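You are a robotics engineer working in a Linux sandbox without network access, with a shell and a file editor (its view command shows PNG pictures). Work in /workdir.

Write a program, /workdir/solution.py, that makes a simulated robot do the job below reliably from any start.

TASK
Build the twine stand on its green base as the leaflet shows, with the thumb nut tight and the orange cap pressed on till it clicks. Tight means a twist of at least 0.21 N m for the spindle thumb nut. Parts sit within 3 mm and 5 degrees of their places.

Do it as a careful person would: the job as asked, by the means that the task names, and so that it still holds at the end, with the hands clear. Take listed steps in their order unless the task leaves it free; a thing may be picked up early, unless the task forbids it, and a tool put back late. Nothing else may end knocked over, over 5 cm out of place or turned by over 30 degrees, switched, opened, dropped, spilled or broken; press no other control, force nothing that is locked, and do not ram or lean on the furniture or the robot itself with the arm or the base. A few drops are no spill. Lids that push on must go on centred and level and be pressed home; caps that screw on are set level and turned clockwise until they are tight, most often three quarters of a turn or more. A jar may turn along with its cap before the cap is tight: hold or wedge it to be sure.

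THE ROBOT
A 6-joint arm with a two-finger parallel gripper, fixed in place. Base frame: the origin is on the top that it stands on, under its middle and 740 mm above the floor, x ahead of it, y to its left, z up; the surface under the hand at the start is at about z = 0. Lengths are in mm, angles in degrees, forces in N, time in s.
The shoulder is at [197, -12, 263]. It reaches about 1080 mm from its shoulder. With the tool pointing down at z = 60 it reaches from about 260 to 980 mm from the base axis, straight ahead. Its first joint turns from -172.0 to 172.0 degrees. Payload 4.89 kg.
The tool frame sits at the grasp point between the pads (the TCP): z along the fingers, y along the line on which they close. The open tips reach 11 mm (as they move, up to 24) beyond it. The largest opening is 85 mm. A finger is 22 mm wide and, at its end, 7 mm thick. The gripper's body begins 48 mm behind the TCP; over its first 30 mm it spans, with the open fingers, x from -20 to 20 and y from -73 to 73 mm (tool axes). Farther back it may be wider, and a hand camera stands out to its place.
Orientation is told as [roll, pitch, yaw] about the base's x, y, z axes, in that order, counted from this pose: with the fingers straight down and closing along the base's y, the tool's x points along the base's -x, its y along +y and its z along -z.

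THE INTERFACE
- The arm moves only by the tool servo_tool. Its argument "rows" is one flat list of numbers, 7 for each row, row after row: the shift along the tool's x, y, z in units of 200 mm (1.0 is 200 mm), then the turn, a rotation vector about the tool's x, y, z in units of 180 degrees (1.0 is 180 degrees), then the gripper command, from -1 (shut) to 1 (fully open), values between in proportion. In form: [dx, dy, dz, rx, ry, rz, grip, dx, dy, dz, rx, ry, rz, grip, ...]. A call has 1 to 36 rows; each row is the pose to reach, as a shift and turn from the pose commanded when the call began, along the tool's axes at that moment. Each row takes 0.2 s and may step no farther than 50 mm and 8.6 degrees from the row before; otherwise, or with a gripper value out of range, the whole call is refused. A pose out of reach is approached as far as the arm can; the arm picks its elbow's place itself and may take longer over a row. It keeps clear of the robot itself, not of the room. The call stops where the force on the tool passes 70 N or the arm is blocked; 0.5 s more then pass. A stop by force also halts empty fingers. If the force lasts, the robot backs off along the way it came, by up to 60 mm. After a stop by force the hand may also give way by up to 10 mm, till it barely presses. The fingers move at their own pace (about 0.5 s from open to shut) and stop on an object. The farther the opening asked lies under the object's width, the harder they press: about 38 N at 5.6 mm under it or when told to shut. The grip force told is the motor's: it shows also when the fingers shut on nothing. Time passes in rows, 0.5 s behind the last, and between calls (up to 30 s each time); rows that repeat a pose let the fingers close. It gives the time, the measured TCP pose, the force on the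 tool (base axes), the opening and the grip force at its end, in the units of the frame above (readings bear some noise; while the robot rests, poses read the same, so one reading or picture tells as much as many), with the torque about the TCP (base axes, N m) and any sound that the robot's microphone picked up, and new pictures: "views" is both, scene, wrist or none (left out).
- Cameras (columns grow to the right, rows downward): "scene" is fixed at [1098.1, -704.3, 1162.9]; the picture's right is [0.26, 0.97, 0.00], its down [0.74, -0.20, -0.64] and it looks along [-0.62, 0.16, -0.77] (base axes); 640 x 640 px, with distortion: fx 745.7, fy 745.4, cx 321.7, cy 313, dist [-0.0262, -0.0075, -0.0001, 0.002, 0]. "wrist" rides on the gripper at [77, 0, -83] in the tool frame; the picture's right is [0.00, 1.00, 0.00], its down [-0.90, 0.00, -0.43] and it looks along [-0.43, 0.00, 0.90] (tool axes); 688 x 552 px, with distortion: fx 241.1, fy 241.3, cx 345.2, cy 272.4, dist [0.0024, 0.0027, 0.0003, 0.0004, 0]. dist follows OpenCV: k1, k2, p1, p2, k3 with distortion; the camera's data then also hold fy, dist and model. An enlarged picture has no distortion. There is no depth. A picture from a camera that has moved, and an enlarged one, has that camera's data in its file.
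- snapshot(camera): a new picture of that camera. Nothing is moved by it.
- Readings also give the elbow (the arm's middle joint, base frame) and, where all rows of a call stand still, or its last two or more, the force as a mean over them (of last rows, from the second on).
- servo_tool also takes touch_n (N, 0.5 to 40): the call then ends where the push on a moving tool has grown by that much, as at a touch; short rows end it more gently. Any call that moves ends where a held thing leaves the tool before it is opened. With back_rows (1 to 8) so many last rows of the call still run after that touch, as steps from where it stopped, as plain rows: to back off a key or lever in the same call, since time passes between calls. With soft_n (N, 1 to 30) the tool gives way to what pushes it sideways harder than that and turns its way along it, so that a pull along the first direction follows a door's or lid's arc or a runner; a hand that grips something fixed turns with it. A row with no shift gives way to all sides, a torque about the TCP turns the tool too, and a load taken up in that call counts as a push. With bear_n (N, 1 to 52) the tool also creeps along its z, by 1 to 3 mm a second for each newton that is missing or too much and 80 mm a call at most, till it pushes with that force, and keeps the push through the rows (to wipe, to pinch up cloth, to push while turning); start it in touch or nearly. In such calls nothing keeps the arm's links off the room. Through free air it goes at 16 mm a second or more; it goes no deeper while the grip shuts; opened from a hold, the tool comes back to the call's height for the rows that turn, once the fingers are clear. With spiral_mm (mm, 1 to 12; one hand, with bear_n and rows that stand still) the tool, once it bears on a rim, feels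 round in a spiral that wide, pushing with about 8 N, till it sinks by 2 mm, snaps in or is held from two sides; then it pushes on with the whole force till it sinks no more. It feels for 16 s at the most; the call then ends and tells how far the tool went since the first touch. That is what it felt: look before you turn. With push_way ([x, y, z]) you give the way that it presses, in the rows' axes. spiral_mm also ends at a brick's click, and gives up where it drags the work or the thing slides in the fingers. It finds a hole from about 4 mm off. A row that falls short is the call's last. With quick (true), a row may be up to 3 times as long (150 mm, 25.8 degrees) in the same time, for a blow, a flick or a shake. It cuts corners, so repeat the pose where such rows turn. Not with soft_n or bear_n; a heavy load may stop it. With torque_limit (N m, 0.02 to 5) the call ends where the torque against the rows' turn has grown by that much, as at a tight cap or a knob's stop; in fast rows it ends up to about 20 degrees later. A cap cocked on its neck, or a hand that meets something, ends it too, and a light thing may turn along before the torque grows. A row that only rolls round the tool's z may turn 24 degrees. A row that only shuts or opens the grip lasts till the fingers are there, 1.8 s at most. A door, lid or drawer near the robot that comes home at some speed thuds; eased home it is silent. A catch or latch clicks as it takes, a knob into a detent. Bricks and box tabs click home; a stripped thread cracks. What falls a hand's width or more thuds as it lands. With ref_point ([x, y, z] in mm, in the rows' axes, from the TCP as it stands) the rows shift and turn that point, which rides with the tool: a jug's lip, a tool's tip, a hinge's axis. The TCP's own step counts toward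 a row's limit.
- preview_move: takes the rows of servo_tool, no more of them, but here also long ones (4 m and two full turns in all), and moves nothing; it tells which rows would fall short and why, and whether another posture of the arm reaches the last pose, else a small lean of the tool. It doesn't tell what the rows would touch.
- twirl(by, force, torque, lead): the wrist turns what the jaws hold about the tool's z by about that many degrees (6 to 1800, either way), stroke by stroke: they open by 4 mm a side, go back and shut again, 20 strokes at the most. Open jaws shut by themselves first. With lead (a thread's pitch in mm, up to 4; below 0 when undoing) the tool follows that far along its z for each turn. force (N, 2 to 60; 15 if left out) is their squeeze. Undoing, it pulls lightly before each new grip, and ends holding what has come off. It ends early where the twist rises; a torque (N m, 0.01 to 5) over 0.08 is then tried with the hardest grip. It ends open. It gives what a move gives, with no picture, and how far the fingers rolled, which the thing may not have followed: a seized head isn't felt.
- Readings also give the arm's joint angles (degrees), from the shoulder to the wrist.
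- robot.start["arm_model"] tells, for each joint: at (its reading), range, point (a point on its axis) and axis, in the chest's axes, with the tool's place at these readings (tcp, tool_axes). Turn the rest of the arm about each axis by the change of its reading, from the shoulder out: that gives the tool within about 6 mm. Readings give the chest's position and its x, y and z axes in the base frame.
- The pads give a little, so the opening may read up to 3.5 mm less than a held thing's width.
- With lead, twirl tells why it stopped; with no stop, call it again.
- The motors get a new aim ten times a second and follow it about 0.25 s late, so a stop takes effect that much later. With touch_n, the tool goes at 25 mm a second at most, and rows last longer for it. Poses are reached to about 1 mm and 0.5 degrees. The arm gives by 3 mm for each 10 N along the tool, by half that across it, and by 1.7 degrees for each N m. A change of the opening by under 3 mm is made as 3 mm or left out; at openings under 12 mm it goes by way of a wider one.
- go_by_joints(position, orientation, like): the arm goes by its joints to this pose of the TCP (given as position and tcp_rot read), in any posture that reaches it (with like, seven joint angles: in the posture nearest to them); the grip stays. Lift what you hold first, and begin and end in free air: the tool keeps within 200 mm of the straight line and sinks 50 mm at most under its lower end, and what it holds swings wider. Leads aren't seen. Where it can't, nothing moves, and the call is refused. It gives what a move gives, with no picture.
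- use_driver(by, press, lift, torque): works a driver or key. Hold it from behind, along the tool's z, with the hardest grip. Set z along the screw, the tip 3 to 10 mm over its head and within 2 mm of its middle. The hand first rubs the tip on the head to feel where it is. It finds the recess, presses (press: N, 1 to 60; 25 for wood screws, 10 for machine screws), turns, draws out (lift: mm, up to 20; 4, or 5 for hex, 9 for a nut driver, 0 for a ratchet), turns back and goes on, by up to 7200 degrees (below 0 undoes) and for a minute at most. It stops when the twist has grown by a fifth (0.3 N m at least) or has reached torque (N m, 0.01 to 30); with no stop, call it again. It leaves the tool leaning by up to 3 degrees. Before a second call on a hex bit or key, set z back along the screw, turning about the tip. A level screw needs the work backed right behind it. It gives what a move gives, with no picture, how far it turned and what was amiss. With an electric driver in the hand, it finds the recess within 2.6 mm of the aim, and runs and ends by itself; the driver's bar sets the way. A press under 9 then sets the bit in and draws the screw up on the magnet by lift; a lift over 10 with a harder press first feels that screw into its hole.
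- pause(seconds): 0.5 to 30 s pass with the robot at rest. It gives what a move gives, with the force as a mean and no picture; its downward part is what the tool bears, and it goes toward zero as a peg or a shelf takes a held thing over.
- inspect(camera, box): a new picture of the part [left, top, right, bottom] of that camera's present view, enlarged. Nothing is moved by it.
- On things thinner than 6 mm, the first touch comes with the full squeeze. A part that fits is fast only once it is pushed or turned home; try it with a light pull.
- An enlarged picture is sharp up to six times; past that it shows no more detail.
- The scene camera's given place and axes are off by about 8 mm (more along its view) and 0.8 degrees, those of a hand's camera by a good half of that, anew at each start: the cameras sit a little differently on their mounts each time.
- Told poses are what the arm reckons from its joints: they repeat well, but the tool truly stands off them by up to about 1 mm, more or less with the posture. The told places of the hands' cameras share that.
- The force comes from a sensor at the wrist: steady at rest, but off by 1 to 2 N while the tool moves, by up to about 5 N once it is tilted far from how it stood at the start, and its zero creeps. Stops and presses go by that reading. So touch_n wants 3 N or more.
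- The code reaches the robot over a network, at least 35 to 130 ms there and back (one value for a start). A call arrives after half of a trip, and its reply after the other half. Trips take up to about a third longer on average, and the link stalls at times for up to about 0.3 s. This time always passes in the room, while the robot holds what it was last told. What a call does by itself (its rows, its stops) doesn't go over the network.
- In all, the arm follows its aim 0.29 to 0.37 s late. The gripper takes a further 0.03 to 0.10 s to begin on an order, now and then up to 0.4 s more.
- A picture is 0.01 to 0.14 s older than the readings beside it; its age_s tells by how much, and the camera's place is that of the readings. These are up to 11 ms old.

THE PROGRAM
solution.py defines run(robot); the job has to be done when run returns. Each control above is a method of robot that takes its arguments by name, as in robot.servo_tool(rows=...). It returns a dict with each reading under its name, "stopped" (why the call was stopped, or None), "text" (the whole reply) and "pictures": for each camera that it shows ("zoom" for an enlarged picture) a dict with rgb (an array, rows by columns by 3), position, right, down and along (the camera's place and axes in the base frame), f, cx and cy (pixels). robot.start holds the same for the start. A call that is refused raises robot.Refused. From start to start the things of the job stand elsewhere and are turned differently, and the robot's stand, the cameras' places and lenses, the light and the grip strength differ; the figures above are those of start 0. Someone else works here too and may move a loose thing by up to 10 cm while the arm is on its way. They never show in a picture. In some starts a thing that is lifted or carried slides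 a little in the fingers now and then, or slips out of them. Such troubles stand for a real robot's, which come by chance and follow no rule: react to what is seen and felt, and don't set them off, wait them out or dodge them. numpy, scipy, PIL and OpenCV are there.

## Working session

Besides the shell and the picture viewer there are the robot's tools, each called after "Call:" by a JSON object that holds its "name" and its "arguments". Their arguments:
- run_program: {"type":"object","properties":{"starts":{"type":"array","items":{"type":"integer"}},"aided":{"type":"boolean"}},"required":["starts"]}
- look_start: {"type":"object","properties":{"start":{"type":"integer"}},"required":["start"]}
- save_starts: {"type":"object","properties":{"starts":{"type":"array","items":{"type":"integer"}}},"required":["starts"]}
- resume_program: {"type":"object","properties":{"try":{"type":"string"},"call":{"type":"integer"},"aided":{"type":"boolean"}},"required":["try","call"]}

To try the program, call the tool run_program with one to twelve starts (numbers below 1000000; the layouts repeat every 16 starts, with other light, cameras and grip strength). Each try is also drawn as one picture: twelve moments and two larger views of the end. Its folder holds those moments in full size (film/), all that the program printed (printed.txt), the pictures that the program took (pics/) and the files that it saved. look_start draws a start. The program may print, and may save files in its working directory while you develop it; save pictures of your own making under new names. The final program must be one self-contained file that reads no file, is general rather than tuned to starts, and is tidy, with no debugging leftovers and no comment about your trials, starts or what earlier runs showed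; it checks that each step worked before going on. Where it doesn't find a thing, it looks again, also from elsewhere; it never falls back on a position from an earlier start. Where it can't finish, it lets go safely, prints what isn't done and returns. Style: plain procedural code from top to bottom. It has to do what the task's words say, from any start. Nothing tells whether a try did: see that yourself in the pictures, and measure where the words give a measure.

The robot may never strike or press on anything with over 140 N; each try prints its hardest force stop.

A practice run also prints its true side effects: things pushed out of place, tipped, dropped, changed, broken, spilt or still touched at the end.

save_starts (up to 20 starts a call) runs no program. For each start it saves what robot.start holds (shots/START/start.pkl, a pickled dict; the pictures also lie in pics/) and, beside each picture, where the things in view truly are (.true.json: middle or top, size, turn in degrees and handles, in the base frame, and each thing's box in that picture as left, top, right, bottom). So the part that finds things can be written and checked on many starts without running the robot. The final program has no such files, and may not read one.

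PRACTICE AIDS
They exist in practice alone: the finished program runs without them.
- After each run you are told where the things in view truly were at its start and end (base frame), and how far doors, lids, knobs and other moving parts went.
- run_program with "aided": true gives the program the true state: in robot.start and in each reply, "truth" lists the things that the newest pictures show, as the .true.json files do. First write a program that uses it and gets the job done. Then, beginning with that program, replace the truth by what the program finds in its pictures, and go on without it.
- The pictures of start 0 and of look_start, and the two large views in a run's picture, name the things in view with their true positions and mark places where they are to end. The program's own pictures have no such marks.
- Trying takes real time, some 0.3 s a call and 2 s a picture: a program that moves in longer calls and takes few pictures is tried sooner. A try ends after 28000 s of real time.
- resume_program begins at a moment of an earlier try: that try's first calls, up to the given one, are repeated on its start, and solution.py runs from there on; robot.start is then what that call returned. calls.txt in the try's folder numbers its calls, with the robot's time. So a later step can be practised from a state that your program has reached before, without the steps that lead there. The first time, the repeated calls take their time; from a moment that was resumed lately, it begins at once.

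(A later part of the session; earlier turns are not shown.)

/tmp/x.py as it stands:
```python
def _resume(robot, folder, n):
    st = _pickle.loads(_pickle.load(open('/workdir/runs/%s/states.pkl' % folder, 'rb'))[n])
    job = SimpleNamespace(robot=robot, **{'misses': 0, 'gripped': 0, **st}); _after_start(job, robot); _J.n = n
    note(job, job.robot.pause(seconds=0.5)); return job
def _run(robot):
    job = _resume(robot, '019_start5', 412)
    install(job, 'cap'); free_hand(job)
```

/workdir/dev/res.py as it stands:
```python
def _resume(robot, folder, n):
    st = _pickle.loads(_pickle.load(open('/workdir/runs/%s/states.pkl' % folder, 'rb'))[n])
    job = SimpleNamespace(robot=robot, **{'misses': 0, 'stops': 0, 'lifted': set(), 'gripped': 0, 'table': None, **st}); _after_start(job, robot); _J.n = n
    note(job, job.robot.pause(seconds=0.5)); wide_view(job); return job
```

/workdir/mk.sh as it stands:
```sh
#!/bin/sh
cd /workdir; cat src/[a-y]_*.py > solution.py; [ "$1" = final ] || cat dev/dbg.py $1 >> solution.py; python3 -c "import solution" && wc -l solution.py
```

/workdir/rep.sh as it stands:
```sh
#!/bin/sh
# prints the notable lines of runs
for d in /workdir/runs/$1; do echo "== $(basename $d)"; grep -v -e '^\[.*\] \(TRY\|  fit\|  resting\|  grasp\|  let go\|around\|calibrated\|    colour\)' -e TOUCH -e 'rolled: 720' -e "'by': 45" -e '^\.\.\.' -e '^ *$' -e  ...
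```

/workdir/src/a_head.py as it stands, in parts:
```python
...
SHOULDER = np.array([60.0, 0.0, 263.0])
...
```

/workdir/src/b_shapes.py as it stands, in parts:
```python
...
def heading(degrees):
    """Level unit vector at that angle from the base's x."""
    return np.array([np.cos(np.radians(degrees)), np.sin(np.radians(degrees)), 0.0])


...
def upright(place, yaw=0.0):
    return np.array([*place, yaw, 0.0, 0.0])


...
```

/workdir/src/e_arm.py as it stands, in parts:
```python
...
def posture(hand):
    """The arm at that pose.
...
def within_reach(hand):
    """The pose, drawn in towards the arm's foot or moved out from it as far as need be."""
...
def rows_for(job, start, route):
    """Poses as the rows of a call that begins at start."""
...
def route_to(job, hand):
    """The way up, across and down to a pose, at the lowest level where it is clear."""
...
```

Call:
{"name": "run_program", "arguments": {"starts": [112,113,114,115,119,123], "aided": true}}

```text
start 112: the program ran to its end; ended at 637 s after 537 calls; force stops 0; side effects: none; picture: runs/026_start112/film.png
truly, at the start (base frame, mm): spool carrier middle [250.0, -877.0, 11.0], turned -90.0 degrees; twine spool middle [456.0, -621.0, 37.0], turned 56.0 degrees; centring cone middle [123.0, -373.0, 12.0], turned 177.0 degrees; square guide post middle [173.0, -663.0, 61.0], turned 137.0 degrees; guide pulley middle [375.0, -493.0, 7.0], turned 119.0 degrees; drag weight middle [164.0, -530.0, 6.0], turned -128.0 degrees; spindle thumb nut middle [348.0, -333.0, 8.0], turned 30.0 degrees; post cap middle [241.0, -375.0, 9.0], turned -166.0 degrees
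truly, at the end (base frame, mm): spool carrier middle [295.0, -560.0, 25.0], turned -13.0 degrees; twine spool middle [295.0, -560.0, 61.0], turned -19.0 degrees; centring cone middle [74.0, -336.0, 12.0], turned -80.0 degrees; square guide post middle [173.0, -663.0, 61.0], turned 137.0 degrees; guide pulley middle [375.0, -493.0, 7.0], turned 119.0 degrees; drag weight middle [164.0, -530.0, 6.0], turned -128.0 degrees; spindle thumb nut middle [348.0, -333.0, 8.0], turned 30.0 degrees; post cap middle [241.0, -375.0, 9.0], turned -166.0 degrees; medium round battery middle [43.0, -358.0, 25.0], turned 160.0 degrees; medium round battery middle [-10.0, -411.0, 25.0], turned -175.0 degrees; large round battery middle [-32.0, -339.0, 31.0], turned 110.0 degrees; large round battery middle [21.0, -286.0, 31.0], turned 85.0 degrees; large round battery middle [-85.0, -392.0, 31.0], turned 135.0 degrees; drilled beech block middle [136.0, -629.0, 13.0], turned 137.0 degrees; twine stand leaflet middle [13.0, -724.0, 133.0], turned 133.0 degrees; battery case lid middle [-211.0, -274.0, 43.0], turned 135.0 degrees
                                                                                                                                                                                                                                                                                                                                                                                                                                                                                                                                                                                                                                                                                                                                                                                                                                                                                                                                                                                                                                                                                                                                                                                                                                                                                                                     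                                                                                                                                                                                                                                                                                                                                                                                                                                                                                                                                                                                                                                                                                                                                                                                                                                                                                                                                                                                                                                                                                                                                                                                                                                                            
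cpu 198 calls 537

start 113: the program ran to its end; ended at 1352 s after 771 calls; force stops 0; side effects: tw nut was dropped, not set down; tw spool was dropped, not set down; tw weight was dropped, not set down; picture: runs/026_start113/film.png
truly, at the start (base frame, mm): spool carrier middle [738.0, -58.0, 11.0], turned -54.0 degrees; twine spool middle [833.0, -51.0, 37.0], turned -89.0 degrees; centring cone middle [570.0, -106.0, 12.0], turned -46.0 degrees; square guide post middle [714.0, -328.0, 61.0], turned -180.0 degrees; guide pulley middle [548.0, -240.0, 7.0], turned -49.0 degrees; drag weight middle [849.0, -192.0, 6.0], turned -118.0 degrees; spindle thumb nut middle [618.0, -102.0, 8.0], turned 56.0 degrees; post cap middle [927.0, -279.0, 9.0], turned 131.0 degrees; medium round battery middle [382.0, -223.0, 25.0], turned -155.0 degrees; large round battery middle [316.0, -188.0, 31.0], turned 130.0 degrees; large round battery middle [316.0, -263.0, 31.0], turned 155.0 degrees; medium round battery middle [382.0, -298.0, 25.0], turned -130.0 degrees; large round battery middle [316.0, -338.0, 31.0], turned -180.0 degrees
truly, at the end (base frame, mm): spool carrier middle [704.0, -188.0, 24.0], turned -109.0 degrees; twine spool middle [704.0, -188.0, 61.0], turned -173.0 degrees; centring cone middle [704.0, -188.0, 98.0], turned -18.0 degrees; square guide post middle [602.0, -188.0, 69.0], turned 180.0 degrees; guide pulley middle [603.0, -188.0, 96.0], turned -71.0 degrees; drag weight middle [602.0, -188.0, 109.0], turned 180.0 degrees; spindle thumb nut middle [704.0, -188.0, 118.0], turned -63.0 degrees; post cap middle [602.0, -188.0, 124.0], turned 79.0 degrees; drilled beech block middle [664.0, -329.0, 13.0],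 turned 180.0 degrees; medium round battery middle [382.0, -223.0, 25.0], turned -155.0 degrees; medium round battery middle [382.0, -298.0, 25.0], turned -130.0 degrees; large round battery middle [316.0, -188.0, 31.0], turned 130.0 degrees; large round battery middle [316.0, -263.0, 31.0], turned 155.0 degrees; twine stand leaflet middle [683.0, -512.0, 133.0], turned 178.0 degrees; large round battery middle [316.0, -338.0, 31.0], turned -180.0 degrees
                                                                                                                                                                                                                                                                                                                                                                                                                                                                                                                                                                                                                                                                                                                                                                                                                                                                                                                                                                                                                                                                                                                                                                                                                                                                                                                                                                                                                                                                                                                                                                                                                                                                                                                                                                                                                                                                                                                                                                                                                    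                                                                                                                                                                                                                                                                                                                                                                                                                                                                                                                                                             
cpu 273 calls 771

start 114: the program ran to its end; ended at 1179 s after 656 calls; force stops 0; side effects: tw nut was dropped, not set down; tw spool was dropped, not set down; tw weight was dropped, not set down; picture: runs/026_start114/film.png
truly, at the start (base frame, mm): spool carrier middle [554.0, -128.0, 11.0], turned -108.0 degrees; twine spool middle [797.0, -231.0, 37.0], turned -102.0 degrees; centring cone middle [750.0, -427.0, 12.0], turned 101.0 degrees; square guide post middle [623.0, -429.0, 61.0], turned 177.0 degrees; guide pulley middle [349.0, -170.0, 7.0], turned -7.0 degrees; drag weight middle [711.0, -331.0, 6.0], turned -21.0 degrees; spindle thumb nut middle [352.0, -359.0, 8.0], turned -119.0 degrees; post cap middle [570.0, -343.0, 9.0], turned 166.0 degrees; twine stand leaflet middle [565.0, -577.0, 133.0], turned 180.0 degrees; medium round battery middle [283.0, -348.0, 25.0], turned -130.0 degrees; drilled beech block middle [573.0, -426.0, 13.0], turned 177.0 degrees; medium round battery middle [283.0, -273.0, 25.0], turned -155.0 degrees; large round battery middle [217.0, -388.0, 31.0], turned -180.0 degrees; large round battery middle [217.0, -313.0, 31.0], turned 155.0 degrees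; large round battery middle [217.0, -238.0, 31.0], turned 130.0 degrees
truly, at the end (base frame, mm): spool carrier middle [605.0, -238.0, 24.0], turned -172.0 degrees; twine spool middle [606.0, -238.0, 61.0], turned 164.0 degrees; centring cone middle [605.0, -238.0, 98.0], turned 120.0 degrees; square guide post middle [503.0, -238.0, 69.0], turned 180.0 degrees; guide pulley middle [503.0, -238.0, 96.0], turned 32.0 degrees; drag weight middle [503.0, -239.0, 109.0], turned -157.0 degrees; spindle thumb nut middle [605.0, -238.0, 118.0], turned -163.0 degrees; post cap middle [503.0, -238.0, 124.0], turned -121.0 degrees; drilled beech block middle [573.0, -426.0, 13.0], turned 177.0 degrees; medium round battery middle [283.0, -273.0, 25.0], turned -155.0 degrees; medium round battery middle [283.0, -348.0, 25.0], turned -130.0 degrees; large round battery middle [217.0, -238.0, 31.0], turned 130.0 degrees; large round battery middle [217.0, -313.0, 31.0], turned 155.0 degrees; twine stand leaflet middle [565.0, -577.0, 133.0], turned 180.0 degrees; large round battery middle [217.0, -388.0, 31.0], turned -180.0 degrees
                                                                                                                                                                                                                                                                                                                                                                                                                                                                                                                                                                                                                                                                                                                                                                                                                                                                                                                                                                                                                                                                                                                                                                                                                                                                                                  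                                                                                                                                                                                                                                                                                                                                                                                                                                                                                                                                                                                                                                                                                                                                                                                                                                                                                                                                                                                                                                                                                                                                                                                                                                                                               
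cpu 224 calls 656

start 115: the program ran to its end; ended at 1457 s after 792 calls; force stops 0; side effects: tw nut was dropped, not set down; tw spool was dropped, not set down; tw weight was dropped, not set down; picture: runs/026_start115/film.png
truly, at the start (base frame, mm): spool carrier middle [781.0, 10.0, 11.0], turned 67.0 degrees; twine spool middle [688.0, -34.0, 37.0], turned 146.0 degrees; centring cone middle [924.0, -302.0, 12.0], turned -25.0 degrees; square guide post middle [686.0, -293.0, 61.0], turned 173.0 degrees; guide pulley middle [413.0, -430.0, 7.0], turned -86.0 degrees; drag weight middle [783.0, -338.0, 6.0], turned 127.0 degrees; spindle thumb nut middle [451.0, -174.0, 8.0], turned 16.0 degrees; post cap middle [455.0, -245.0, 9.0], turned 142.0 degrees; medium round battery middle [382.0, -223.0, 25.0], turned -155.0 degrees; large round battery middle [316.0, -188.0, 31.0], turned 130.0 degrees; medium round battery middle [382.0, -298.0, 25.0], turned -130.0 degrees; large round battery middle [316.0, -263.0, 31.0], turned 155.0 degrees
truly, at the end (base frame, mm): spool carrier middle [704.0, -187.0, 24.0], turned 4.0 degrees; twine spool middle [704.0, -188.0, 61.0], turned 115.0 degrees; centring cone middle [704.0, -188.0, 98.0], turned -155.0 degrees; square guide post middle [602.0, -188.0, 69.0], turned -180.0 degrees; guide pulley middle [602.0, -188.0, 96.0], turned -22.0 degrees; drag weight middle [602.0, -188.0, 109.0], turned 83.0 degrees; spindle thumb nut middle [704.0, -188.0, 118.0], turned -127.0 degrees; post cap middle [602.0, -188.0, 124.0], turned -10.0 degrees; drilled beech block middle [636.0, -289.0, 13.0], turned 172.0 degrees; medium round battery middle [382.0, -223.0, 25.0], turned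 -155.0 degrees; medium round battery middle [382.0, -298.0, 25.0], turned -130.0 degrees; twine stand leaflet middle [714.0, -485.0, 133.0], turned 179.0 degrees; large round battery middle [316.0, -188.0, 31.0], turned 130.0 degrees
                                                                                                                                                                                                                                                                                                                                                                                                                                                                                                                                                                                                                                                                                                                                                                                                                                                                                                                                                                                                                                                                                                                                                                                                                                                                                                                                                                                                                                                                                                                                                                                                                                                                                                                                                                                                                                                                                                                                                                                                                                                                                                                                                                                                                                                     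                                                                                                                                                                                                                                                                                                                            
cpu 300 calls 792

start 119: the program ran to its end; ended at 632 s after 370 calls; force stops 0; side effects: none; picture: runs/026_start119/film.png
truly, at the start (base frame, mm): spool carrier middle [633.0, 67.0, 11.0], turned 26.0 degrees; twine spool middle [698.0, -42.0, 37.0], turned -89.0 degrees; centring cone middle [619.0, 180.0, 12.0], turned -74.0 degrees; square guide post middle [819.0, 195.0, 61.0], turned -10.0 degrees; guide pulley middle [970.0, -119.0, 7.0], turned 95.0 degrees; drag weight middle [888.0, -106.0, 6.0], turned -159.0 degrees; spindle thumb nut middle [986.0, 106.0, 8.0], turned -35.0 degrees; post cap middle [715.0, 126.0, 9.0], turned 64.0 degrees; folded red t-shirt middle [234.0, -15.0, 50.0], turned 0.0 degrees; folded white t-shirt middle [239.0, -16.0, 30.0], turned 1.0 degrees
truly, at the end (base frame, mm): spool carrier middle [845.0, 38.0, 25.0], turned -32.0 degrees; twine spool middle [846.0, 37.0, 61.0], turned -14.0 degrees; centring cone middle [501.0, 189.0, 19.0], turned -70.0 degrees; square guide post middle [819.0, 195.0, 61.0], turned -10.0 degrees; guide pulley middle [970.0, -119.0, 7.0], turned 95.0 degrees; drag weight middle [888.0, -106.0, 6.0], turned -159.0 degrees; spindle thumb nut middle [986.0, 106.0, 8.0], turned -35.0 degrees; post cap middle [715.0, 126.0, 9.0], turned 64.0 degrees; drilled beech block middle [868.0, 186.0, 13.0], turned -10.0 degrees; medium round battery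 middle [1167.0, 73.0, 25.0], turned 25.0 degrees
                                                                                                                                                                                                                                                                                                                                                                                                                                                                                                                                                                                                                                                                                                                                                                                                                                                                                                                                                                                                                                                                                                                                                                                                                                                                                                                                                                                                                                                                                                                                                                                                                                                                                                                                                                                                                                                                                                                                                                                                                                                                                                                                                                                                                                                                                                                                                                                                                                              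                                                                                                                                   
cpu 200 calls 370

start 123: the program ran to its end; ended at 1234 s after 659 calls; force stops 0; side effects: tw knob on the floor; picture: runs/026_start123/film.png
truly, at the start (base frame, mm): spool carrier middle [901.0, -322.0, 11.0], turned -62.0 degrees; twine spool middle [593.0, -98.0, 37.0], turned -17.0 degrees; centring cone middle [969.0, -28.0, 13.0], turned -36.0 degrees; square guide post middle [855.0, -67.0, 61.0], turned -3.0 degrees; guide pulley middle [685.0, -355.0, 7.0], turned 92.0 degrees; drag weight middle [746.0, -102.0, 6.0], turned 32.0 degrees; spindle thumb nut middle [923.0, -145.0, 8.0], turned 80.0 degrees; post cap middle [634.0, -351.0, 9.0], turned -83.0 degrees; clothes basket middle [315.0, 88.0, 43.0], turned 0.0 degrees; folded red t-shirt middle [184.0, -265.0, 50.0], turned 0.0 degrees
truly, at the end (base frame, mm): spool carrier middle [795.0, -212.0, 24.0], turned 18.0 degrees; twine spool middle [794.0, -212.0, 61.0], turned -96.0 degrees; centring cone middle [795.0, -212.0, 98.0], turned -133.0 degrees; square guide post middle [897.0, -212.0, 69.0], turned 0.0 degrees; guide pulley middle [897.0, -212.0, 96.0], turned 137.0 degrees; drag weight middle [897.0, -211.0, 109.0], turned 77.0 degrees; spindle thumb nut middle [795.0, -212.0, 118.0], turned 47.0 degrees; post cap middle [855.0, -1116.0, -731.0], turned -163.0 degrees; drilled beech block middle [905.0, -69.0, 13.0], turned -3.0 degrees
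                                                                                                                                                                                                                                                                                                                                                                                                                                                                                                                                                                                                                                                                                                                                                                                                                                                                                                                                                                                                                                                                                                                                                                                                                                                                                                                                                                                                                                                                                                                                                                                                                                                                                                                                                                                                                                                                                                                                                                                                                                                                                                                                                                                                                                                                                                                                                                                                                                                                                                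                                                                                 
cpu 234 calls 659
```

```bash
cd /workdir; ./rep.sh '026_*' 150 60 | grep -v -e "snap" -e "^cpu" -e "stand is built" -e "leaning" -e "'seconds': 3" -e SLID | sed -e 's/array//' | awk '!($0==p){print} {p=$0}' | cut -c1-150
```

```text
== 026_start112
 call 82 {} [255.7, -837.8, 174.7] F [0.2, 0.2, -0.4] w 62.4 | heard: thud
DROP carrier from [ 168. -224.] (([ 168., -224., 11.]), 0)
 call 144 {} [416.2, -606.4, 214.9] F [1.2, 0.4, 0.0] w 59.6 | heard: thud
DROP spool from [117. 53.] (([118., 54., 37.]), 0)
 call 212 {} [122.8, -373.3, 175.1] F [0.6, 0.1, -0.7] w 43.6 | heard: thud
DROP cone from [-254. 10.] (([-315., 2., 12.]), 180)
a place is out of the arm's reach
the cone was not found
Not fitted: cone, nut, post, pulley, weight, cap
== 026_start113
 call 82 {} [737.7, -58.7, 136.0] F [0.6, 0.2, -0.2] w 62.8 | heard: thud
DROP carrier from [ 34. 130.] (([ 34., 130., 11.]), 0)
 call 144 {} [807.7, -76.7, 214.7] F [0.7, 0.2, 0.2] w 59.9 | heard: thud
DROP spool from [103. 111.] (([103., 111., 37.]), 0)
 call 208 {} [570.2, -105.8, 175.7] F [0.1, -0.7, 0.2] w 43.9 | heard: thud
DROP cone from [-134. 83.] (([-146., 95., 12.]), 0)
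 call 272 {} [647.4, -132.0, 175.1] F [-0.3, -0.7, 0.2] w 35.3 | heard: thud
DROP nut from [-57. 56.] (([-58., 154., 8.]), 180)
the nut has to be turned over first
 call 381 {} [659.2, -258.6, 175.8] F [-0.4, -0.6, 0.0] w 18.0 | heard: thud
DROP post from [-45. -69.] (([-45., -70., 55.]), 0)
 call 445 {} [547.4, -239.8, 136.3] F [-0.5, -0.3, -0.7] w 39.6 | heard: thud
DROP pulley from [-156. -51.] (([-156., -52., 7.]), 0)
DROP weight from [-20. -0.] (([-72., 17., 29.]), 90)
DROP cap from [ 17. -33.] (([ 26., -88., 11.]), 98)
the cap has to be turned over first
 call 637 {} [621.4, -188.2, 144.3] F [-0.7, -0.3, 2.9] w 34.4 | heard: thud
the cap is not in its place
the cap had to be drawn into the open first
== 026_start114
 call 82 {} [554.3, -127.5, 135.0] F [-0.5, -0.3, -0.3] w 62.1 | heard: thud
DROP carrier from [-51. 110.] (([-51., 110., 11.]), 0)
 call 144 {} [759.3, -232.4, 214.7] F [0.1, -0.1, 0.1] w 59.7 | heard: thud
DROP spool from [155. 7.] (([155., 6., 37.]), 0)
 call 208 {} [750.4, -426.4, 174.6] F [-0.6, -0.2, 0.5] w 44.3 | heard: thud
DROP cone from [ 146. -188.] (([ 160., -194., 14.]), 44)
 call 274 {} [459.6, -306.0, 175.1] F [-1.3, 0.3, 0.5] w 35.1 | heard: thud
DROP nut from [-145. -69.] (([ 21., -120., 8.]), 0)
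 call 379 {} [562.5, -332.5, 175.6] F [-0.8, -0.4, 0.8] w 18.4 | heard: thud
DROP post from [-42. -95.] (([-41., -96., 55.]), 0)
 call 443 {} [358.4, -173.5, 175.1] F [-0.8, 0.0, 0.7] w 40.5 | heard: thud
DROP pulley from [-247. 63.] (([-246., 63., 7.]), 0)
the weight is no longer where it was
 call 524 {} [604.2, -305.2, 174.5] F [-0.5, -0.3, 0.3] w 35.9 | heard: thud
DROP weight from [ -1. -67.] (([ -1., -68., 6.]), 0)
 call 589 {} [525.6, -263.1, 175.2] F [-1.0, -0.6, 1.1] w 28.1 | heard: thud
DROP cap from [-78. -26.] (([-79., -26., 23.]), 0)
== 026_start115
 call 82 {} [782.2, 11.5, 175.0] F [0.1, -0.2, 0.4] w 62.3 | heard: thud
DROP carrier from [ 77. 199.] (([ 76., 198., 11.]), 0)
 call 144 {} [692.8, -72.7, 215.3] F [0.0, -0.2, 0.3] w 59.7 | heard: thud
DROP spool from [-12. 115.] (([-12., 114., 37.]), 0)
 call 208 {} [922.1, -298.1, 175.1] F [0.9, -0.2, 0.2] w 44.1 | heard: thud
DROP cone from [ 217. -113.] (([271., -91., 12.]), 180)
the cone has to be turned over first
 call 302 {} [535.8, -178.2, 175.1] F [0.4, -0.1, 0.2] w 36.0 | heard: thud
DROP nut from [-169. 10.] (([-212., 9., 8.]), 180)
the nut has to be turned over first
DROP post from [-46. -71.] (([ -32., -154., 23.]), 111)
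the post has to be turned over first
 call 503 {} [413.8, -430.3, 175.3] F [0.7, -0.7, 0.6] w 40.3 | heard: thud
DROP pulley from [-291. -242.] (([-291., -243., 7.]), 0)
 call 567 {} [664.3, -237.2, 175.3] F [0.6, -0.3, 0.8] w 35.7 | heard: thud
DROP weight from [-41. -50.] (([-31., -63., 13.]), 33)
the fingers met something beside the weight
 call 651 {} [566.7, -202.9, 175.2] F [0.2, -0.4, 0.2] w 28.1 | heard: thud
DROP cap from [-139. -14.] (([-340., 194., 11.]), 98)
 call 714 {'bear_n': 5, 'spiral_mm': 4, [587.7, -204.6, 139.4] F [-0.6, -0.4, 6.7] w 21.5 | the tool went since the first touch: [1.3, -0.7, 0.0]
 call 721 {'bear_n': 5, 'spiral_mm': 6, [592.4, -201.7, 138.0] F [-1.8, 0.7, 9.3] w 21.5 | the tool went since the first touch: [5.4, 2.0, -1.5]
 call 728 {'bear_n': 5, 'spiral_mm': 8, [592.5, -202.6, 138.1] F [-1.3, 0.3, 7.2] w 21.5 | the tool went since the first touch: [5.5, 1.6, -1.4]
the cap would not go on
== 026_start119
 call 82 {} [632.3, 67.4, 175.3] F [0.8, 0.8, -0.4] w 62.3 | heard: thud
DROP carrier from [213. -29.] (([212., -29., 11.]), 0)
 call 144 {} [733.9, -22.9, 215.1] F [0.1, -0.5, 0.1] w 59.7 | heard: thud
DROP spool from [111. 60.] (([111., 61., 37.]), 0)
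 call 208 {} [619.4, 179.9, 175.1] F [0.7, -0.6, -0.2] w 44.1 | heard: thud
DROP cone from [ 225. -142.] (([ 344., -151., 19.]), 90)
the cone was not found
Not fitted: cone, nut, post, pulley, weight, cap
== 026_start123
 call 84 {} [901.1, -322.0, 174.8] F [-1.6, 0.2, -1.2] w 62.7 | heard: thud
DROP carrier from [-106. 110.] (([-103., 111., 11.]), 0)
 call 148 {} [626.6, -117.8, 214.5] F [0.2, -0.3, -0.4] w 60.1 | heard: thud
DROP spool from [168. -94.] (([168., -94., 37.]), 0)
 call 212 {} [963.3, -23.9, 175.0] F [1.0, -0.2, 0.1] w 43.9 | heard: thud
DROP cone from [-168. -187.] (([-169., -184., 14.]), 44)
 call 277 {} [859.3, -177.9, 175.1] F [-1.3, 0.5, -0.9] w 35.6 | heard: thud
DROP nut from [-64. -33.] (([-63., -35., 22.]), 0)
 call 357 {} [874.9, -139.6, 174.7] F [-0.5, -0.1, -0.6] w 18.5 | heard: thud
DROP post from [-81. -73.] (([-80., -72., 55.]), 0)
 call 421 {} [684.2, -355.5, 174.5] F [-1.3, 0.2, -1.5] w 39.9 | heard: thud
DROP pulley from [111. 144.] (([111., 144., 7.]), 0)
 call 485 {} [837.0, -167.2, 175.8] F [0.6, -0.2, -0.7] w 36.0 | heard: thud
DROP weight from [-42. -44.] (([-42., -44., 20.]), 0)
 call 549 {} [783.5, -270.4, 175.9] F [-1.2, -0.4, -1.3] w 28.1 | heard: thud, thud
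DROP cap from [10. 59.] (([ -61., 904., -731.]), 0)
the cap was not found
Not fitted: cap
```

```bash
cd /workdir && python3 -c "
import cv2,numpy as np
a=[cv2.imread('runs/026_start%d/film.png'%s)[600:] for s in (112,119)]
cv2.imwrite('pics/s.png',np.vstack(a))"; for s in 112 119; do grep -A40 "DROP cone" runs/026_start$s/printed.txt | sed -e 's/  */ /g' | cut -c1-230 | uniq -c | head -24; done
```

```text
      1 DROP cone from [-254. 10.] (array([-315., 2., 12.]), 180)
      1 dropped on purpose
      1 [216 322s] TRY cone
      1  preview would fall short: row 5, 6 (row 5: the arm would meet the robot's body; short by 25.0 mm and 0.0 degrees; no c
      2  preview would fall short: row 5, 6 (row 5: the arm would meet the robot's body; short by 25.0 mm and 3.0 degrees; no c
      2  preview would fall short: row 7, 8 (row 7: the arm would meet the robot's body; short by 25.0 mm and 7.0 degrees; no c
      2  preview would fall short: row 8, 9, 10 (row 8: the arm would meet the robot's body; short by 6.0 mm and 2.0 degrees; n
      2  preview would fall short: row 11, 12, 13 (row 11: the arm would meet the robot's body; short by 11.0 mm and 6.0 degree
      1  preview would fall short: row 13, 14, 15 (row 13: the arm would meet the robot's body; short by 13.0 mm and 9.0 degree
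      1  preview would fall short: row 15, 16, 17, 18 (row 15: the arm would meet the robot's body; short by 7.0 mm and 5.0 deg
      1  preview would fall short: row 17, 18, 19, 20 (row 17: the arm would meet the robot's body; short by 9.0 mm and 8.0 deg
      1  preview would fall short: row 19, 20, 21, 22, 23 (row 19: the arm would meet the robot's body; short by 4.0 mm and 4.0
      1  preview would fall short: row 21, 22, 23, 24, 25 (row 21: the arm would meet the robot's body; short by 5.0 mm and 6.0
      1  preview would fall short: row 24, 25, 26, 27, 28 (row 24: the arm would meet the robot's body; short by 8.0 mm and 10.
      1  preview would fall short: row 24, 25, 26, 27, 28, 29, 30 (row 24: joint 6 at its end (1 is at the shoulder); short by
      1  preview would fall short: row 25, 26, 27, 28, 29, 30, 31, 32, 33 (row 25: joint 6 at its end (1 is at the shoulder); s
      1 a place is out of the arm's reach
      1  preview would fall short: row 25, 26, 27, 28 (row 25: joint 6 at its end (1 is at the shoulder); short by 2.0 mm and 4
      1 [256 349s] around {'block': [136.0, -630.0, 0.0, 137.0], 'nut': [347.0, -333.0, 10.0, 0.0], 'post': [172.0, -664.0, 70.0, 317.0], 'pulley': [375.0, -493.0, 7.0, 0.0], 'weight': [163.0, -531.0, 6.0, 0.0], 'cap': [239.0, -375.0, 8.0
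      1  preview would fall short: row 11, 12, 13, 14 (row 11: the arm would meet the robot's body; short by 10.0 mm and 8.0 de
      1  preview would fall short: row 2, 3, 4, 5 (row 2: the arm would meet the robot's body; short by 19.0 mm and 0.0 degrees
      2  preview would fall short: row 2, 3, 4, 5 (row 2: the arm would meet the robot's body; short by 19.0 mm and 4.0 degrees
      2  preview would fall short: row 3, 4, 5, 6, 7, 8 (row 3: the arm would meet the robot's body; short by 19.0 mm and 7.0 d
      1  preview would fall short: row 3, 4, 5, 6, 7, 8, 9, 10 (row 3: the arm would meet the robot's body; short by 10.0 mm an
      1 DROP cone from [ 225. -142.] (array([ 344., -151., 19.]), 90)
      1 dropped on purpose
      1 [212 358s] TRY cone
      1 [237 387s] around {'block': [867.0, 187.0, 0.0, 170.0], 'nut': [985.0, 108.0, 10.0, 0.0], 'post': [818.0, 196.0, 70.0, 170.0], 'pulley': [971.0, -120.0, 7.0, 0.0], 'weight': [889.0, -106.0, 6.0, 0.0], 'cap': [715.0, 128.0, 8.0, 0.
      1  preview would fall short: row 25, 26, 27, 28, 29 (row 25: joint 6 at its end (1 is at the shoulder); short by 3.0 mm a
      1 [259 425s] around {'block': [867.0, 187.0, 0.0, 170.0], 'nut': [985.0, 108.0, 10.0, 0.0], 'post': [818.0, 195.0, 70.0, 170.0], 'pulley': [969.0, -120.0, 7.0, 0.0], 'weight': [887.0, -106.0, 6.0, 0.0], 'cap': [715.0, 128.0, 8.0, 0.
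      1  preview would fall short: row 25, 26, 27, 28, 29 (row 25: joint 6 at its end (1 is at the shoulder); short by 3.0 mm a
      1 [281 464s] around {'block': [868.0, 187.0, 0.0, 170.0], 'nut': [987.0, 108.0, 10.0, 0.0], 'post': [819.0, 195.0, 70.0, 170.0], 'pulley': [971.0, -120.0, 7.0, 0.0], 'weight': [889.0, -106.0, 6.0, 0.0], 'cap': [715.0, 128.0, 8.0, 0.
      1  preview would fall short: row 25, 26, 27, 28, 29 (row 25: joint 6 at its end (1 is at the shoulder); short by 3.0 mm a
      1 [303 504s] around {'block': [867.0, 187.0, 0.0, 170.0], 'nut': [985.0, 106.0, 10.0, 0.0], 'post': [818.0, 195.0, 70.0, 170.0], 'pulley': [969.0, -120.0, 7.0, 0.0], 'weight': [887.0, -106.0, 6.0, 0.0], 'cap': [715.0, 126.0, 8.0, 0.
      1  preview would fall short: row 25, 26, 27, 28, 29 (row 25: joint 6 at its end (1 is at the shoulder); short by 3.0 mm a
      1 [325 539s] around {'block': [867.0, 187.0, 0.0, 170.0], 'nut': [985.0, 108.0, 10.0, 0.0], 'post': [818.0, 196.0, 70.0, 170.0], 'pulley': [969.0, -120.0, 7.0, 0.0], 'weight': [887.0, -106.0, 6.0, 0.0], 'cap': [715.0, 128.0, 8.0, 0.
      1  preview would fall short: row 25, 26, 27, 28, 29 (row 25: joint 6 at its end (1 is at the shoulder); short by 3.0 mm a
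      1 [347 575s] around {'block': [867.0, 186.0, 0.0, 169.0], 'nut': [987.0, 106.0, 10.0, 0.0], 'post': [818.0, 196.0, 70.0, 169.0], 'pulley': [971.0, -120.0, 7.0, 0.0], 'weight': [889.0, -106.0, 6.0, 0.0], 'cap': [713.0, 126.0, 8.0, 0.
      1  preview would fall short: row 25, 26, 27, 28, 29 (row 25: joint 6 at its end (1 is at the shoulder); short by 3.0 mm a
      1 [369 615s] around {'block': [866.0, 187.0, 0.0, 169.0], 'nut': [987.0, 106.0, 10.0, 0.0], 'post': [817.0, 196.0, 70.0, 169.0], 'pulley': [971.0, -120.0, 7.0, 0.0], 'weight': [889.0, -106.0, 6.0, 0.0], 'cap': [713.0, 128.0, 8.0, 0.
      1 the cone was not found
      1 Not fitted: cone, nut, post, pulley, weight, cap
      1  
      1 cpu 200 calls 370
```

View /workdir/pics/s.png

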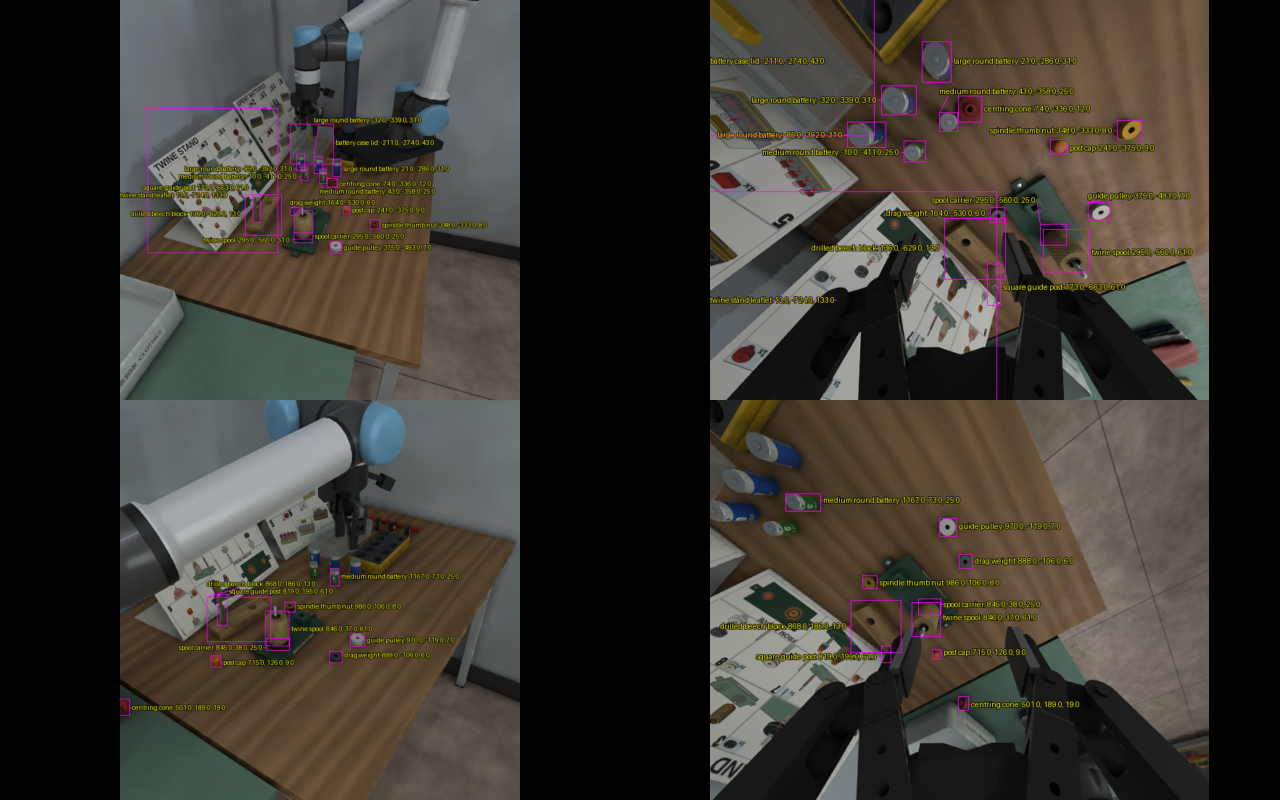

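```bash
cd /workdir && cat > dev/x4.py <<'E'
def run(robot):
    job = _resume(robot, '026_start112', 216)
    print(job.hand, posture(job.hand).elbow, job.reply['elbow'], job.reply['joint angles'])
    for z in (155, 215, 250, 325):
        for b in (-60, -75, -90, -105):
            out = []
            for r in (300, 330, 360, 400, 440, 480, 520):
                h = upright([*(SHOULDER + r * heading(b))[:2], z], job.hand[3])
                t = robot.preview_move(rows=rows_for(job, job.hand, [h]))['text']
                out.append('%d:%s(%d)' % (r, 'ok' if 'every row' in t else 'BODY' if 'body' in t else 'x', posture(h).elbow))
            print(z, b, *out)
    p = job.poses['cone'][:3]
    for turn in (0, 60, -60):
        hand = upright([*p[:2], 250], turn + job.hand[3]); hand[:3] += 77 * heading(hand[3]); hand = within_reach(hand)
        route = route_to(job, hand); print(np.array(route)[[0, -1]], len(route), robot.preview_move(rows=rows_for(job, job.hand, route))['text'][:400])
E
cat dev/res.py dev/x4.py > /tmp/x.py; ./mk.sh /tmp/x.py
```

```text
1313 solution.py
```

Call:
{"name": "resume_program", "arguments": {"try": "026_start112", "call": 216}}

```text
start 112: the program ran to its end; ended at 332 s after 117 calls; force stops 0; side effects: none; picture: runs/027_start112/film.png
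truly, at the start (base frame, mm): spool carrier middle [250.0, -877.0, 11.0], turned -90.0 degrees; twine spool middle [456.0, -621.0, 37.0], turned 56.0 degrees; centring cone middle [123.0, -373.0, 12.0], turned 177.0 degrees; square guide post middle [173.0, -663.0, 61.0], turned 137.0 degrees; guide pulley middle [375.0, -493.0, 7.0], turned 119.0 degrees; drag weight middle [164.0, -530.0, 6.0], turned -128.0 degrees; spindle thumb nut middle [348.0, -333.0, 8.0], turned 30.0 degrees; post cap middle [241.0, -375.0, 9.0], turned -166.0 degrees
truly, at the end (base frame, mm): spool carrier middle [295.0, -560.0, 25.0], turned -13.0 degrees; twine spool middle [295.0, -560.0, 61.0], turned -19.0 degrees; centring cone middle [74.0, -336.0, 12.0], turned -80.0 degrees; square guide post middle [173.0, -663.0, 61.0], turned 137.0 degrees; guide pulley middle [375.0, -493.0, 7.0], turned 119.0 degrees; drag weight middle [164.0, -530.0, 6.0], turned -128.0 degrees; spindle thumb nut middle [348.0, -333.0, 8.0], turned 30.0 degrees; post cap middle [241.0, -375.0, 9.0], turned -166.0 degrees; medium round battery middle [43.0, -358.0, 25.0], turned 160.0 degrees; large round battery middle [21.0, -286.0, 31.0], turned 85.0 degrees; medium round battery middle [-10.0, -411.0, 25.0], turned -175.0 degrees; large round battery middle [-32.0, -339.0, 31.0], turned 110.0 degrees; large round battery middle [-85.0, -392.0, 31.0], turned 135.0 degrees; drilled beech block middle [136.0, -629.0, 13.0], turned 137.0 degrees; battery case middle [-101.0, -165.0, 17.0], turned 135.0 degrees; twine stand leaflet middle [13.0, -724.0, 133.0], turned 133.0 degrees
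[ 122.7 -373.   215.3 -120.1   -0.2    0.1] -66.19343353648128 [80.1, 65.2, 683.0] [-101.2, -9.2, 0.0, 134.3, 125.4, 90.0, 18.9]
155 -60 300:ok(-107) 330:ok(-65) 360:ok(-28) 400:ok(15) 440:ok(54) 480:ok(89) 520:ok(122)
155 -75 300:ok(-107) 330:ok(-65) 360:ok(-28) 400:ok(15) 440:ok(54) 480:ok(89) 520:ok(122)
155 -90 300:BODY(-107) 330:BODY(-65) 360:BODY(-28) 400:BODY(15) 440:ok(54) 480:ok(89) 520:ok(122)
155 -105 300:BODY(-107) 330:BODY(-65) 360:BODY(-28) 400:BODY(15) 440:BODY(54) 480:BODY(89) 520:BODY(122)
215 -60 300:ok(-170) 330:ok(-127) 360:ok(-87) 400:ok(-39) 440:ok(4) 480:ok(44) 520:ok(81)
215 -75 300:ok(-170) 330:ok(-127) 360:ok(-87) 400:ok(-39) 440:ok(4) 480:ok(44) 520:ok(81)
215 -90 300:BODY(-170) 330:BODY(-127) 360:BODY(-87) 400:BODY(-39) 440:ok(4) 480:ok(44) 520:ok(81)
215 -105 300:BODY(-170) 330:BODY(-127) 360:BODY(-87) 400:BODY(-39) 440:BODY(4) 480:BODY(44) 520:BODY(81)
250 -60 300:ok(-192) 330:ok(-150) 360:ok(-112) 400:ok(-63) 440:ok(-18) 480:ok(22) 520:ok(62)
250 -75 300:ok(-192) 330:ok(-150) 360:ok(-112) 400:ok(-63) 440:ok(-18) 480:ok(22) 520:ok(62)
250 -90 300:BODY(-192) 330:BODY(-150) 360:BODY(-112) 400:BODY(-63) 440:ok(-18) 480:ok(22) 520:ok(62)
250 -105 300:BODY(-192) 330:BODY(-150) 360:BODY(-112) 400:BODY(-63) 440:BODY(-18) 480:BODY(22) 520:BODY(62)
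325 -60 300:ok(-216) 330:ok(-180) 360:ok(-144) 400:ok(-97) 440:ok(-52) 480:ok(-10) 520:ok(31)
325 -75 300:ok(-216) 330:ok(-180) 360:ok(-144) 400:ok(-97) 440:ok(-52) 480:ok(-10) 520:ok(31)
325 -90 300:BODY(-216) 330:BODY(-180) 360:BODY(-144) 400:BODY(-97) 440:ok(-52) 480:ok(-10) 520:ok(31)
325 -105 300:BODY(-216) 330:BODY(-180) 360:BODY(-144) 400:BODY(-97) 440:BODY(-52) 480:BODY(-10) 520:BODY(31)
[[ 122.7  -373.    215.3  -120.1    -0.2     0.1 ]
 [  84.03 -440.18  250.   -120.1     0.      0.  ]] 4 every row is in reach
[[ 122.7  -373.    215.3  -120.1    -0.2     0.1 ]
 [ 161.03 -440.32  250.    -60.1     0.      0.  ]] 10 every row is in reach
[[ 122.7  -373.    215.3  -120.1    -0.2     0.1 ]
 [  44.8  -395.42  250.   -180.1     0.      0.  ]] 10 would fall short: row 5, 6, 7, 8, 9, 10 (row 5: the arm would meet the robot's body; short by 7.0 mm and 5.0 degrees; no clear posture reaches the last pose from here; it does with the tool turned by [15.0, 0.0, 0.0] degrees about the base axes)
```

```bash
cd /workdir && for s in 113 115; do grep -A60 "DROP cap" runs/026_start$s/printed.txt | grep -v -e preview -e "^ *$" | sed -e 's/; the commanded.*//' -e "s/'push_way.*}//" -e 's/  */ /g' | cut -c1-170 | head -36; echo; done
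```

```text
DROP cap from [ 17. -33.] (array([ 26., -88., 11.]), 98)
dropped on purpose
[578 1052s] TRY cap
[591 1066s] leaning cap 82:0.56 81:0.55 82:0.55 83:0.54 91:0.51 78:0.55 87:0.47 80:0.56
[591 1066s] resting cap [ 730.98 -275.94 10.9 188.06 90. 0. ] m 0.53 | true-est [0. 0.1 0.1] tilt 98
[591 1066s] grasp cap 96 103 [ 720.3 -272.23 30.17 -157.43 43.08 20.75] [ 7. 0. -21.21 0. 45. 0. ] 29
[595 1090s] fit pick_up cap d [0.44 0.29 0. 0. 0. 0. ] m 0.60 | true-est [-0.4 -0.2 0.1] tilt 98
[601 1098s] fit check_grip cap d [-0.66 0.25 -0. 0. 0. 0. ] m 0.59 | true-est [0.2 0.1 0.4] tilt 98
[601 1098s] SLID cap [ 6.13 0. -20.06 0. -120. 0. ] -> [ 6.13 0. -20.36 0. -125.37 0. ] | true-est [-0.5 0.4 0.7] tilt 98
the cap has to be turned over first
 call 605 servo_tool {'touch_n': 3} [661.0, 55.0, 28.6] F [-1.5, 0.7, 4.9] w 22.0 | stopped in row 27: TOUCH
[605 1112s] let go cap [655.34 55.04 9.22] F [-1.5 0.7 4.9] gf 32.2
[607 1114s] TRY cap
[620 1128s] resting cap [643.85 54.27 10.9 176.61 90. 0. ] m 0.61 | true-est [ 0.1 -0.3 0.1] tilt 98
[620 1128s] grasp cap 58 45 [635.63 54.76 29.04 -3.39 -45. 0. ] [ -7. 0. -18.65 0. -45. 0. ] 38
[623 1134s] fit pick_up cap d [-0.86 -0.28 0. -0. 0. 0. ] m 0.52 | true-est [ 1. -0.1 0.1] tilt 98
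[629 1142s] fit check_grip cap d [-0.21 -0.21 -0. 0. 0. 0. ] m 0.56 | true-est [ 0.4 0.2 -0.1] tilt 98
[629 1142s] SLID cap [ -6.98 -0. -18.72 0. -45. 0. ] -> [ -4.28 -0. -24.97 0. -37.1 0. ] | true-est [-2.6 0. 6.1] tilt 98
[632 1146s] fit check_grip cap d [ 0.09 -0.11 0. 0. -0. 0. ] m 0.57 | true-est [-2.4 0.3 5.5] tilt 17
 call 635 servo_tool {'touch_n': 5} [621.5, -188.5, 145.0] F [-1.0, 0.0, 4.3] w 21.6 | stopped in row 10: TOUCH
[636 1153s] let go cap [ 602.67 -188.13 119.28] F [-1.5 -0.3 10.9] gf 34.3
 call 637 servo_tool {} [621.4, -188.2, 144.3] F [-0.7, -0.3, 2.9] w 34.4 | heard: thud
[645 1163s] fit height_in_place cap d [-2.82 1.35 -8.08 0. 0. 0. ] m 0.36 | true-est [ 70.5 -19.3 -93.9] tilt 3
[645 1163s] colour cap -0.05
the cap is not in its place
[646 1165s] TRY cap
[652 1170s] fit height_in_place cap d [-2.87 1.32 -7.94 0. 0. 0. ] m 0.36 | true-est [ 70.5 -19.3 -94.1] tilt 3
[652 1170s] colour cap -0.04
[664 1185s] resting cap [ 669.7 -205.74 22. 0. 0. 0. ] m 0.69 | true-est [ 0.3 -0.3 0. ] tilt 3
[664 1185s] grasp cap 554 1152 [ 667.39 -207.07 40.95 30. -8. 0. ] [ 0. 0. -19.13 0. 8. 0. ] 38
 call 669 servo_tool {'touch_n': 4} [659.9, -216.5, 51.6] F [1.2, 1.6, -2.2] w 0.0 | stopped in row 10: TOUCH
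the cap had to be drawn into the open first
[672 1206s] TRY cap
[685 1220s] resting cap [ 669.22 -205.78 22. 0. 0. 0. ] m 0.72 | true-est [-0.2 -0.2 0. ] tilt 0
[685 1220s] grasp cap 554 1142 [ 666.91 -207.11 40.95 30. -8. 0. ] [ 0. 0. -19.13 0. 8. 0. ] 38
 call 690 servo_tool {'touch_n': 4} [659.1, -215.7, 51.6] F [1.2, 1.1, -2.6] w 0.0 | stopped in row 9: TOUCH

DROP cap from [-139. -14.] (array([-340., 194., 11.]), 98)
dropped on purpose
[655 1230s] TRY cap
[662 1237s] fit height_in_place cap d [-1.63 0.89 -8.91 0. 0. 0. ] m 0.35 | true-est [-236.4 192.8 -105.1] tilt 98
[662 1237s] colour cap -0.01
[684 1260s] around {'block': [637.0, -289.0, 0.0, 172.0], 'cap': [365.0, 5.0, 8.0, 0.0]} leaflets [[720.0, -386.0, 0.0, 90.0], [640.0, 184.0, 0.0, 270.0]]
[696 1277s] resting cap [365.27 6.33 10.9 41.99 90. 0. ] m 0.59 | true-est [-1. -1. 0.1] tilt 98
[696 1277s] grasp cap 66 44 [371.4 11.84 29.04 41.99 45. 0. ] [ 7. 0. -18.65 0. 45. 0. ] 38
[699 1282s] fit pick_up cap d [-0.23 -0.22 0. -0. 0. 0. ] m 0.58 | true-est [-0.8 -0.8 0.1] tilt 98
[705 1290s] fit check_grip cap d [ 0.12 -0.33 0. 0. 0. 0. ] m 0.61 | true-est [-0.5 0.5 0. ] tilt 98
[705 1290s] SLID cap [ 6.9 -0. -18.45 0. 45. 0. ] -> [ 6.9 -0. -19.2 0. 49.72 0. ] | true-est [-0.5 0.2 0.8] tilt 98
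[708 1295s] fit check_grip cap d [-0.49 -0.29 0. 0. 0. 0. ] m 0.67 | true-est [-0.7 0.8 0.3] tilt 3
[708 1295s] SLID cap [ 6.9 -0. -19.2 0. 49.72 0. ] -> [ 8.94 -0. -22.21 0. 50.72 0. ] | true-est [-3.2 0.5 3.3] tilt 3
[710 1296s] fit check_grip cap d [-0.19 -0.55 0. 0. 0. 0. ] m 0.75 | true-est [-3.3 0.8 3.5] tilt 2
 call 713 servo_tool {'touch_n': 5} [587.0, -204.3, 139.5] F [-0.3, -0.3, 2.0] w 21.5 | stopped in row 6: TOUCH
 call 714 servo_tool {'bear_n': 5, 'spiral_mm': 4, [587.7, -204.6, 139.4] F [-0.6, -0.4, 6.7] w 21.5 | the tool went since the first touch: [1.3, -0.7, 0.0]
[717 1321s] fit check_grip cap d [-0.36 -0.61 0. 0. 0. 0. ] m 0.75 | true-est [-3.1 0.4 3.6] tilt 1
 call 720 servo_tool {'touch_n': 5} [587.5, -204.2, 139.1] F [-0.6, 0.4, 1.7] w 21.5 | stopped in row 6: TOUCH
 call 721 servo_tool {'bear_n': 5, 'spiral_mm': 6, [592.4, -201.7, 138.0] F [-1.8, 0.7, 9.3] w 21.5 | the tool went since the first touch: [5.4, 2.0, -1.5]
[724 1346s] fit check_grip cap d [ 0.4 -0.37 0. 0. 0. 0. ] m 0.74 | true-est [-2.8 0.5 2.9] tilt 1
 call 727 servo_tool {'touch_n': 5} [586.7, -204.1, 139.8] F [-0.7, -0.1, 1.6] w 21.5 | stopped in row 6: TOUCH
 call 728 servo_tool {'bear_n': 5, 'spiral_mm': 8, [592.5, -202.6, 138.1] F [-1.3, 0.3, 7.2] w 21.5 | the tool went since the first touch: [5.5, 1.6, -1.4]
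the cap would not go on
 call 733 servo_tool {'touch_n': 3} [654.4, -45.0, 26.4] F [-0.6, -0.3, 1.8] w 21.5 | stopped in row 26: TOUCH
[733 1380s] let go cap [663.35 -29.59 5.58] F [-0.6 -0.3 1.8] gf 29.1
[735 1382s] TRY cap
[748 1397s] resting cap [660.45 -36.37 8. 0. 0. 0. ] m 0.67 | true-est [-0.4 -0.6 0. ] tilt 0
[748 1397s] grasp cap 552 0 [660.45 -36.37 26.65 0. 0. 0. ] [ 0. 0. -18.65 0. 0. 0. ] 38
[751 1404s] fit pick_up cap d [ 0.09 -0.05 0. 0. 0. 0. ] m 0.65 | true-est [-0.5 -0.6 0. ] tilt 0
[756 1411s] fit check_grip cap d [ 0.15 -0.37 0. 0. 0. 0. ] m 0.67 | true-est [-0.9 0.6 0. ] tilt 0
[759 1415s] fit check_grip cap d [ 0.2 -0.12 0. 0. 0. 0. ] m 0.69 | true-est [-1.2 0.1 0.3] tilt 0
[763 1422s] let go cap [ 603.54 -187.62 116.1 ] F [ 1. -0.2 1.3] gf 30.6
[772 1431s] fit height_in_place cap d [0.05 0.33 0.35 0. 0. 0. ] m 0.76 | true-est [-1.1 0.3 -0.4] tilt 0
 call 775 servo_tool {'touch_n': 3} [603.1, -187.6, 158.8] F [0.0, -0.1, 1.1] w 0.0 | stopped in row 9: TOUCH
 call 780 servo_tool {} [603.8, -187.9, 157.6] F [-0.2, 0.1, 10.3] w 0.0 | heard: snap
[791 1455s] fit height_in_place cap d [ 0.03 -0.03 -0.97 0. 0. 0. ] m 0.77 | true-est [-1. -0.3 -0. ] tilt 0
```

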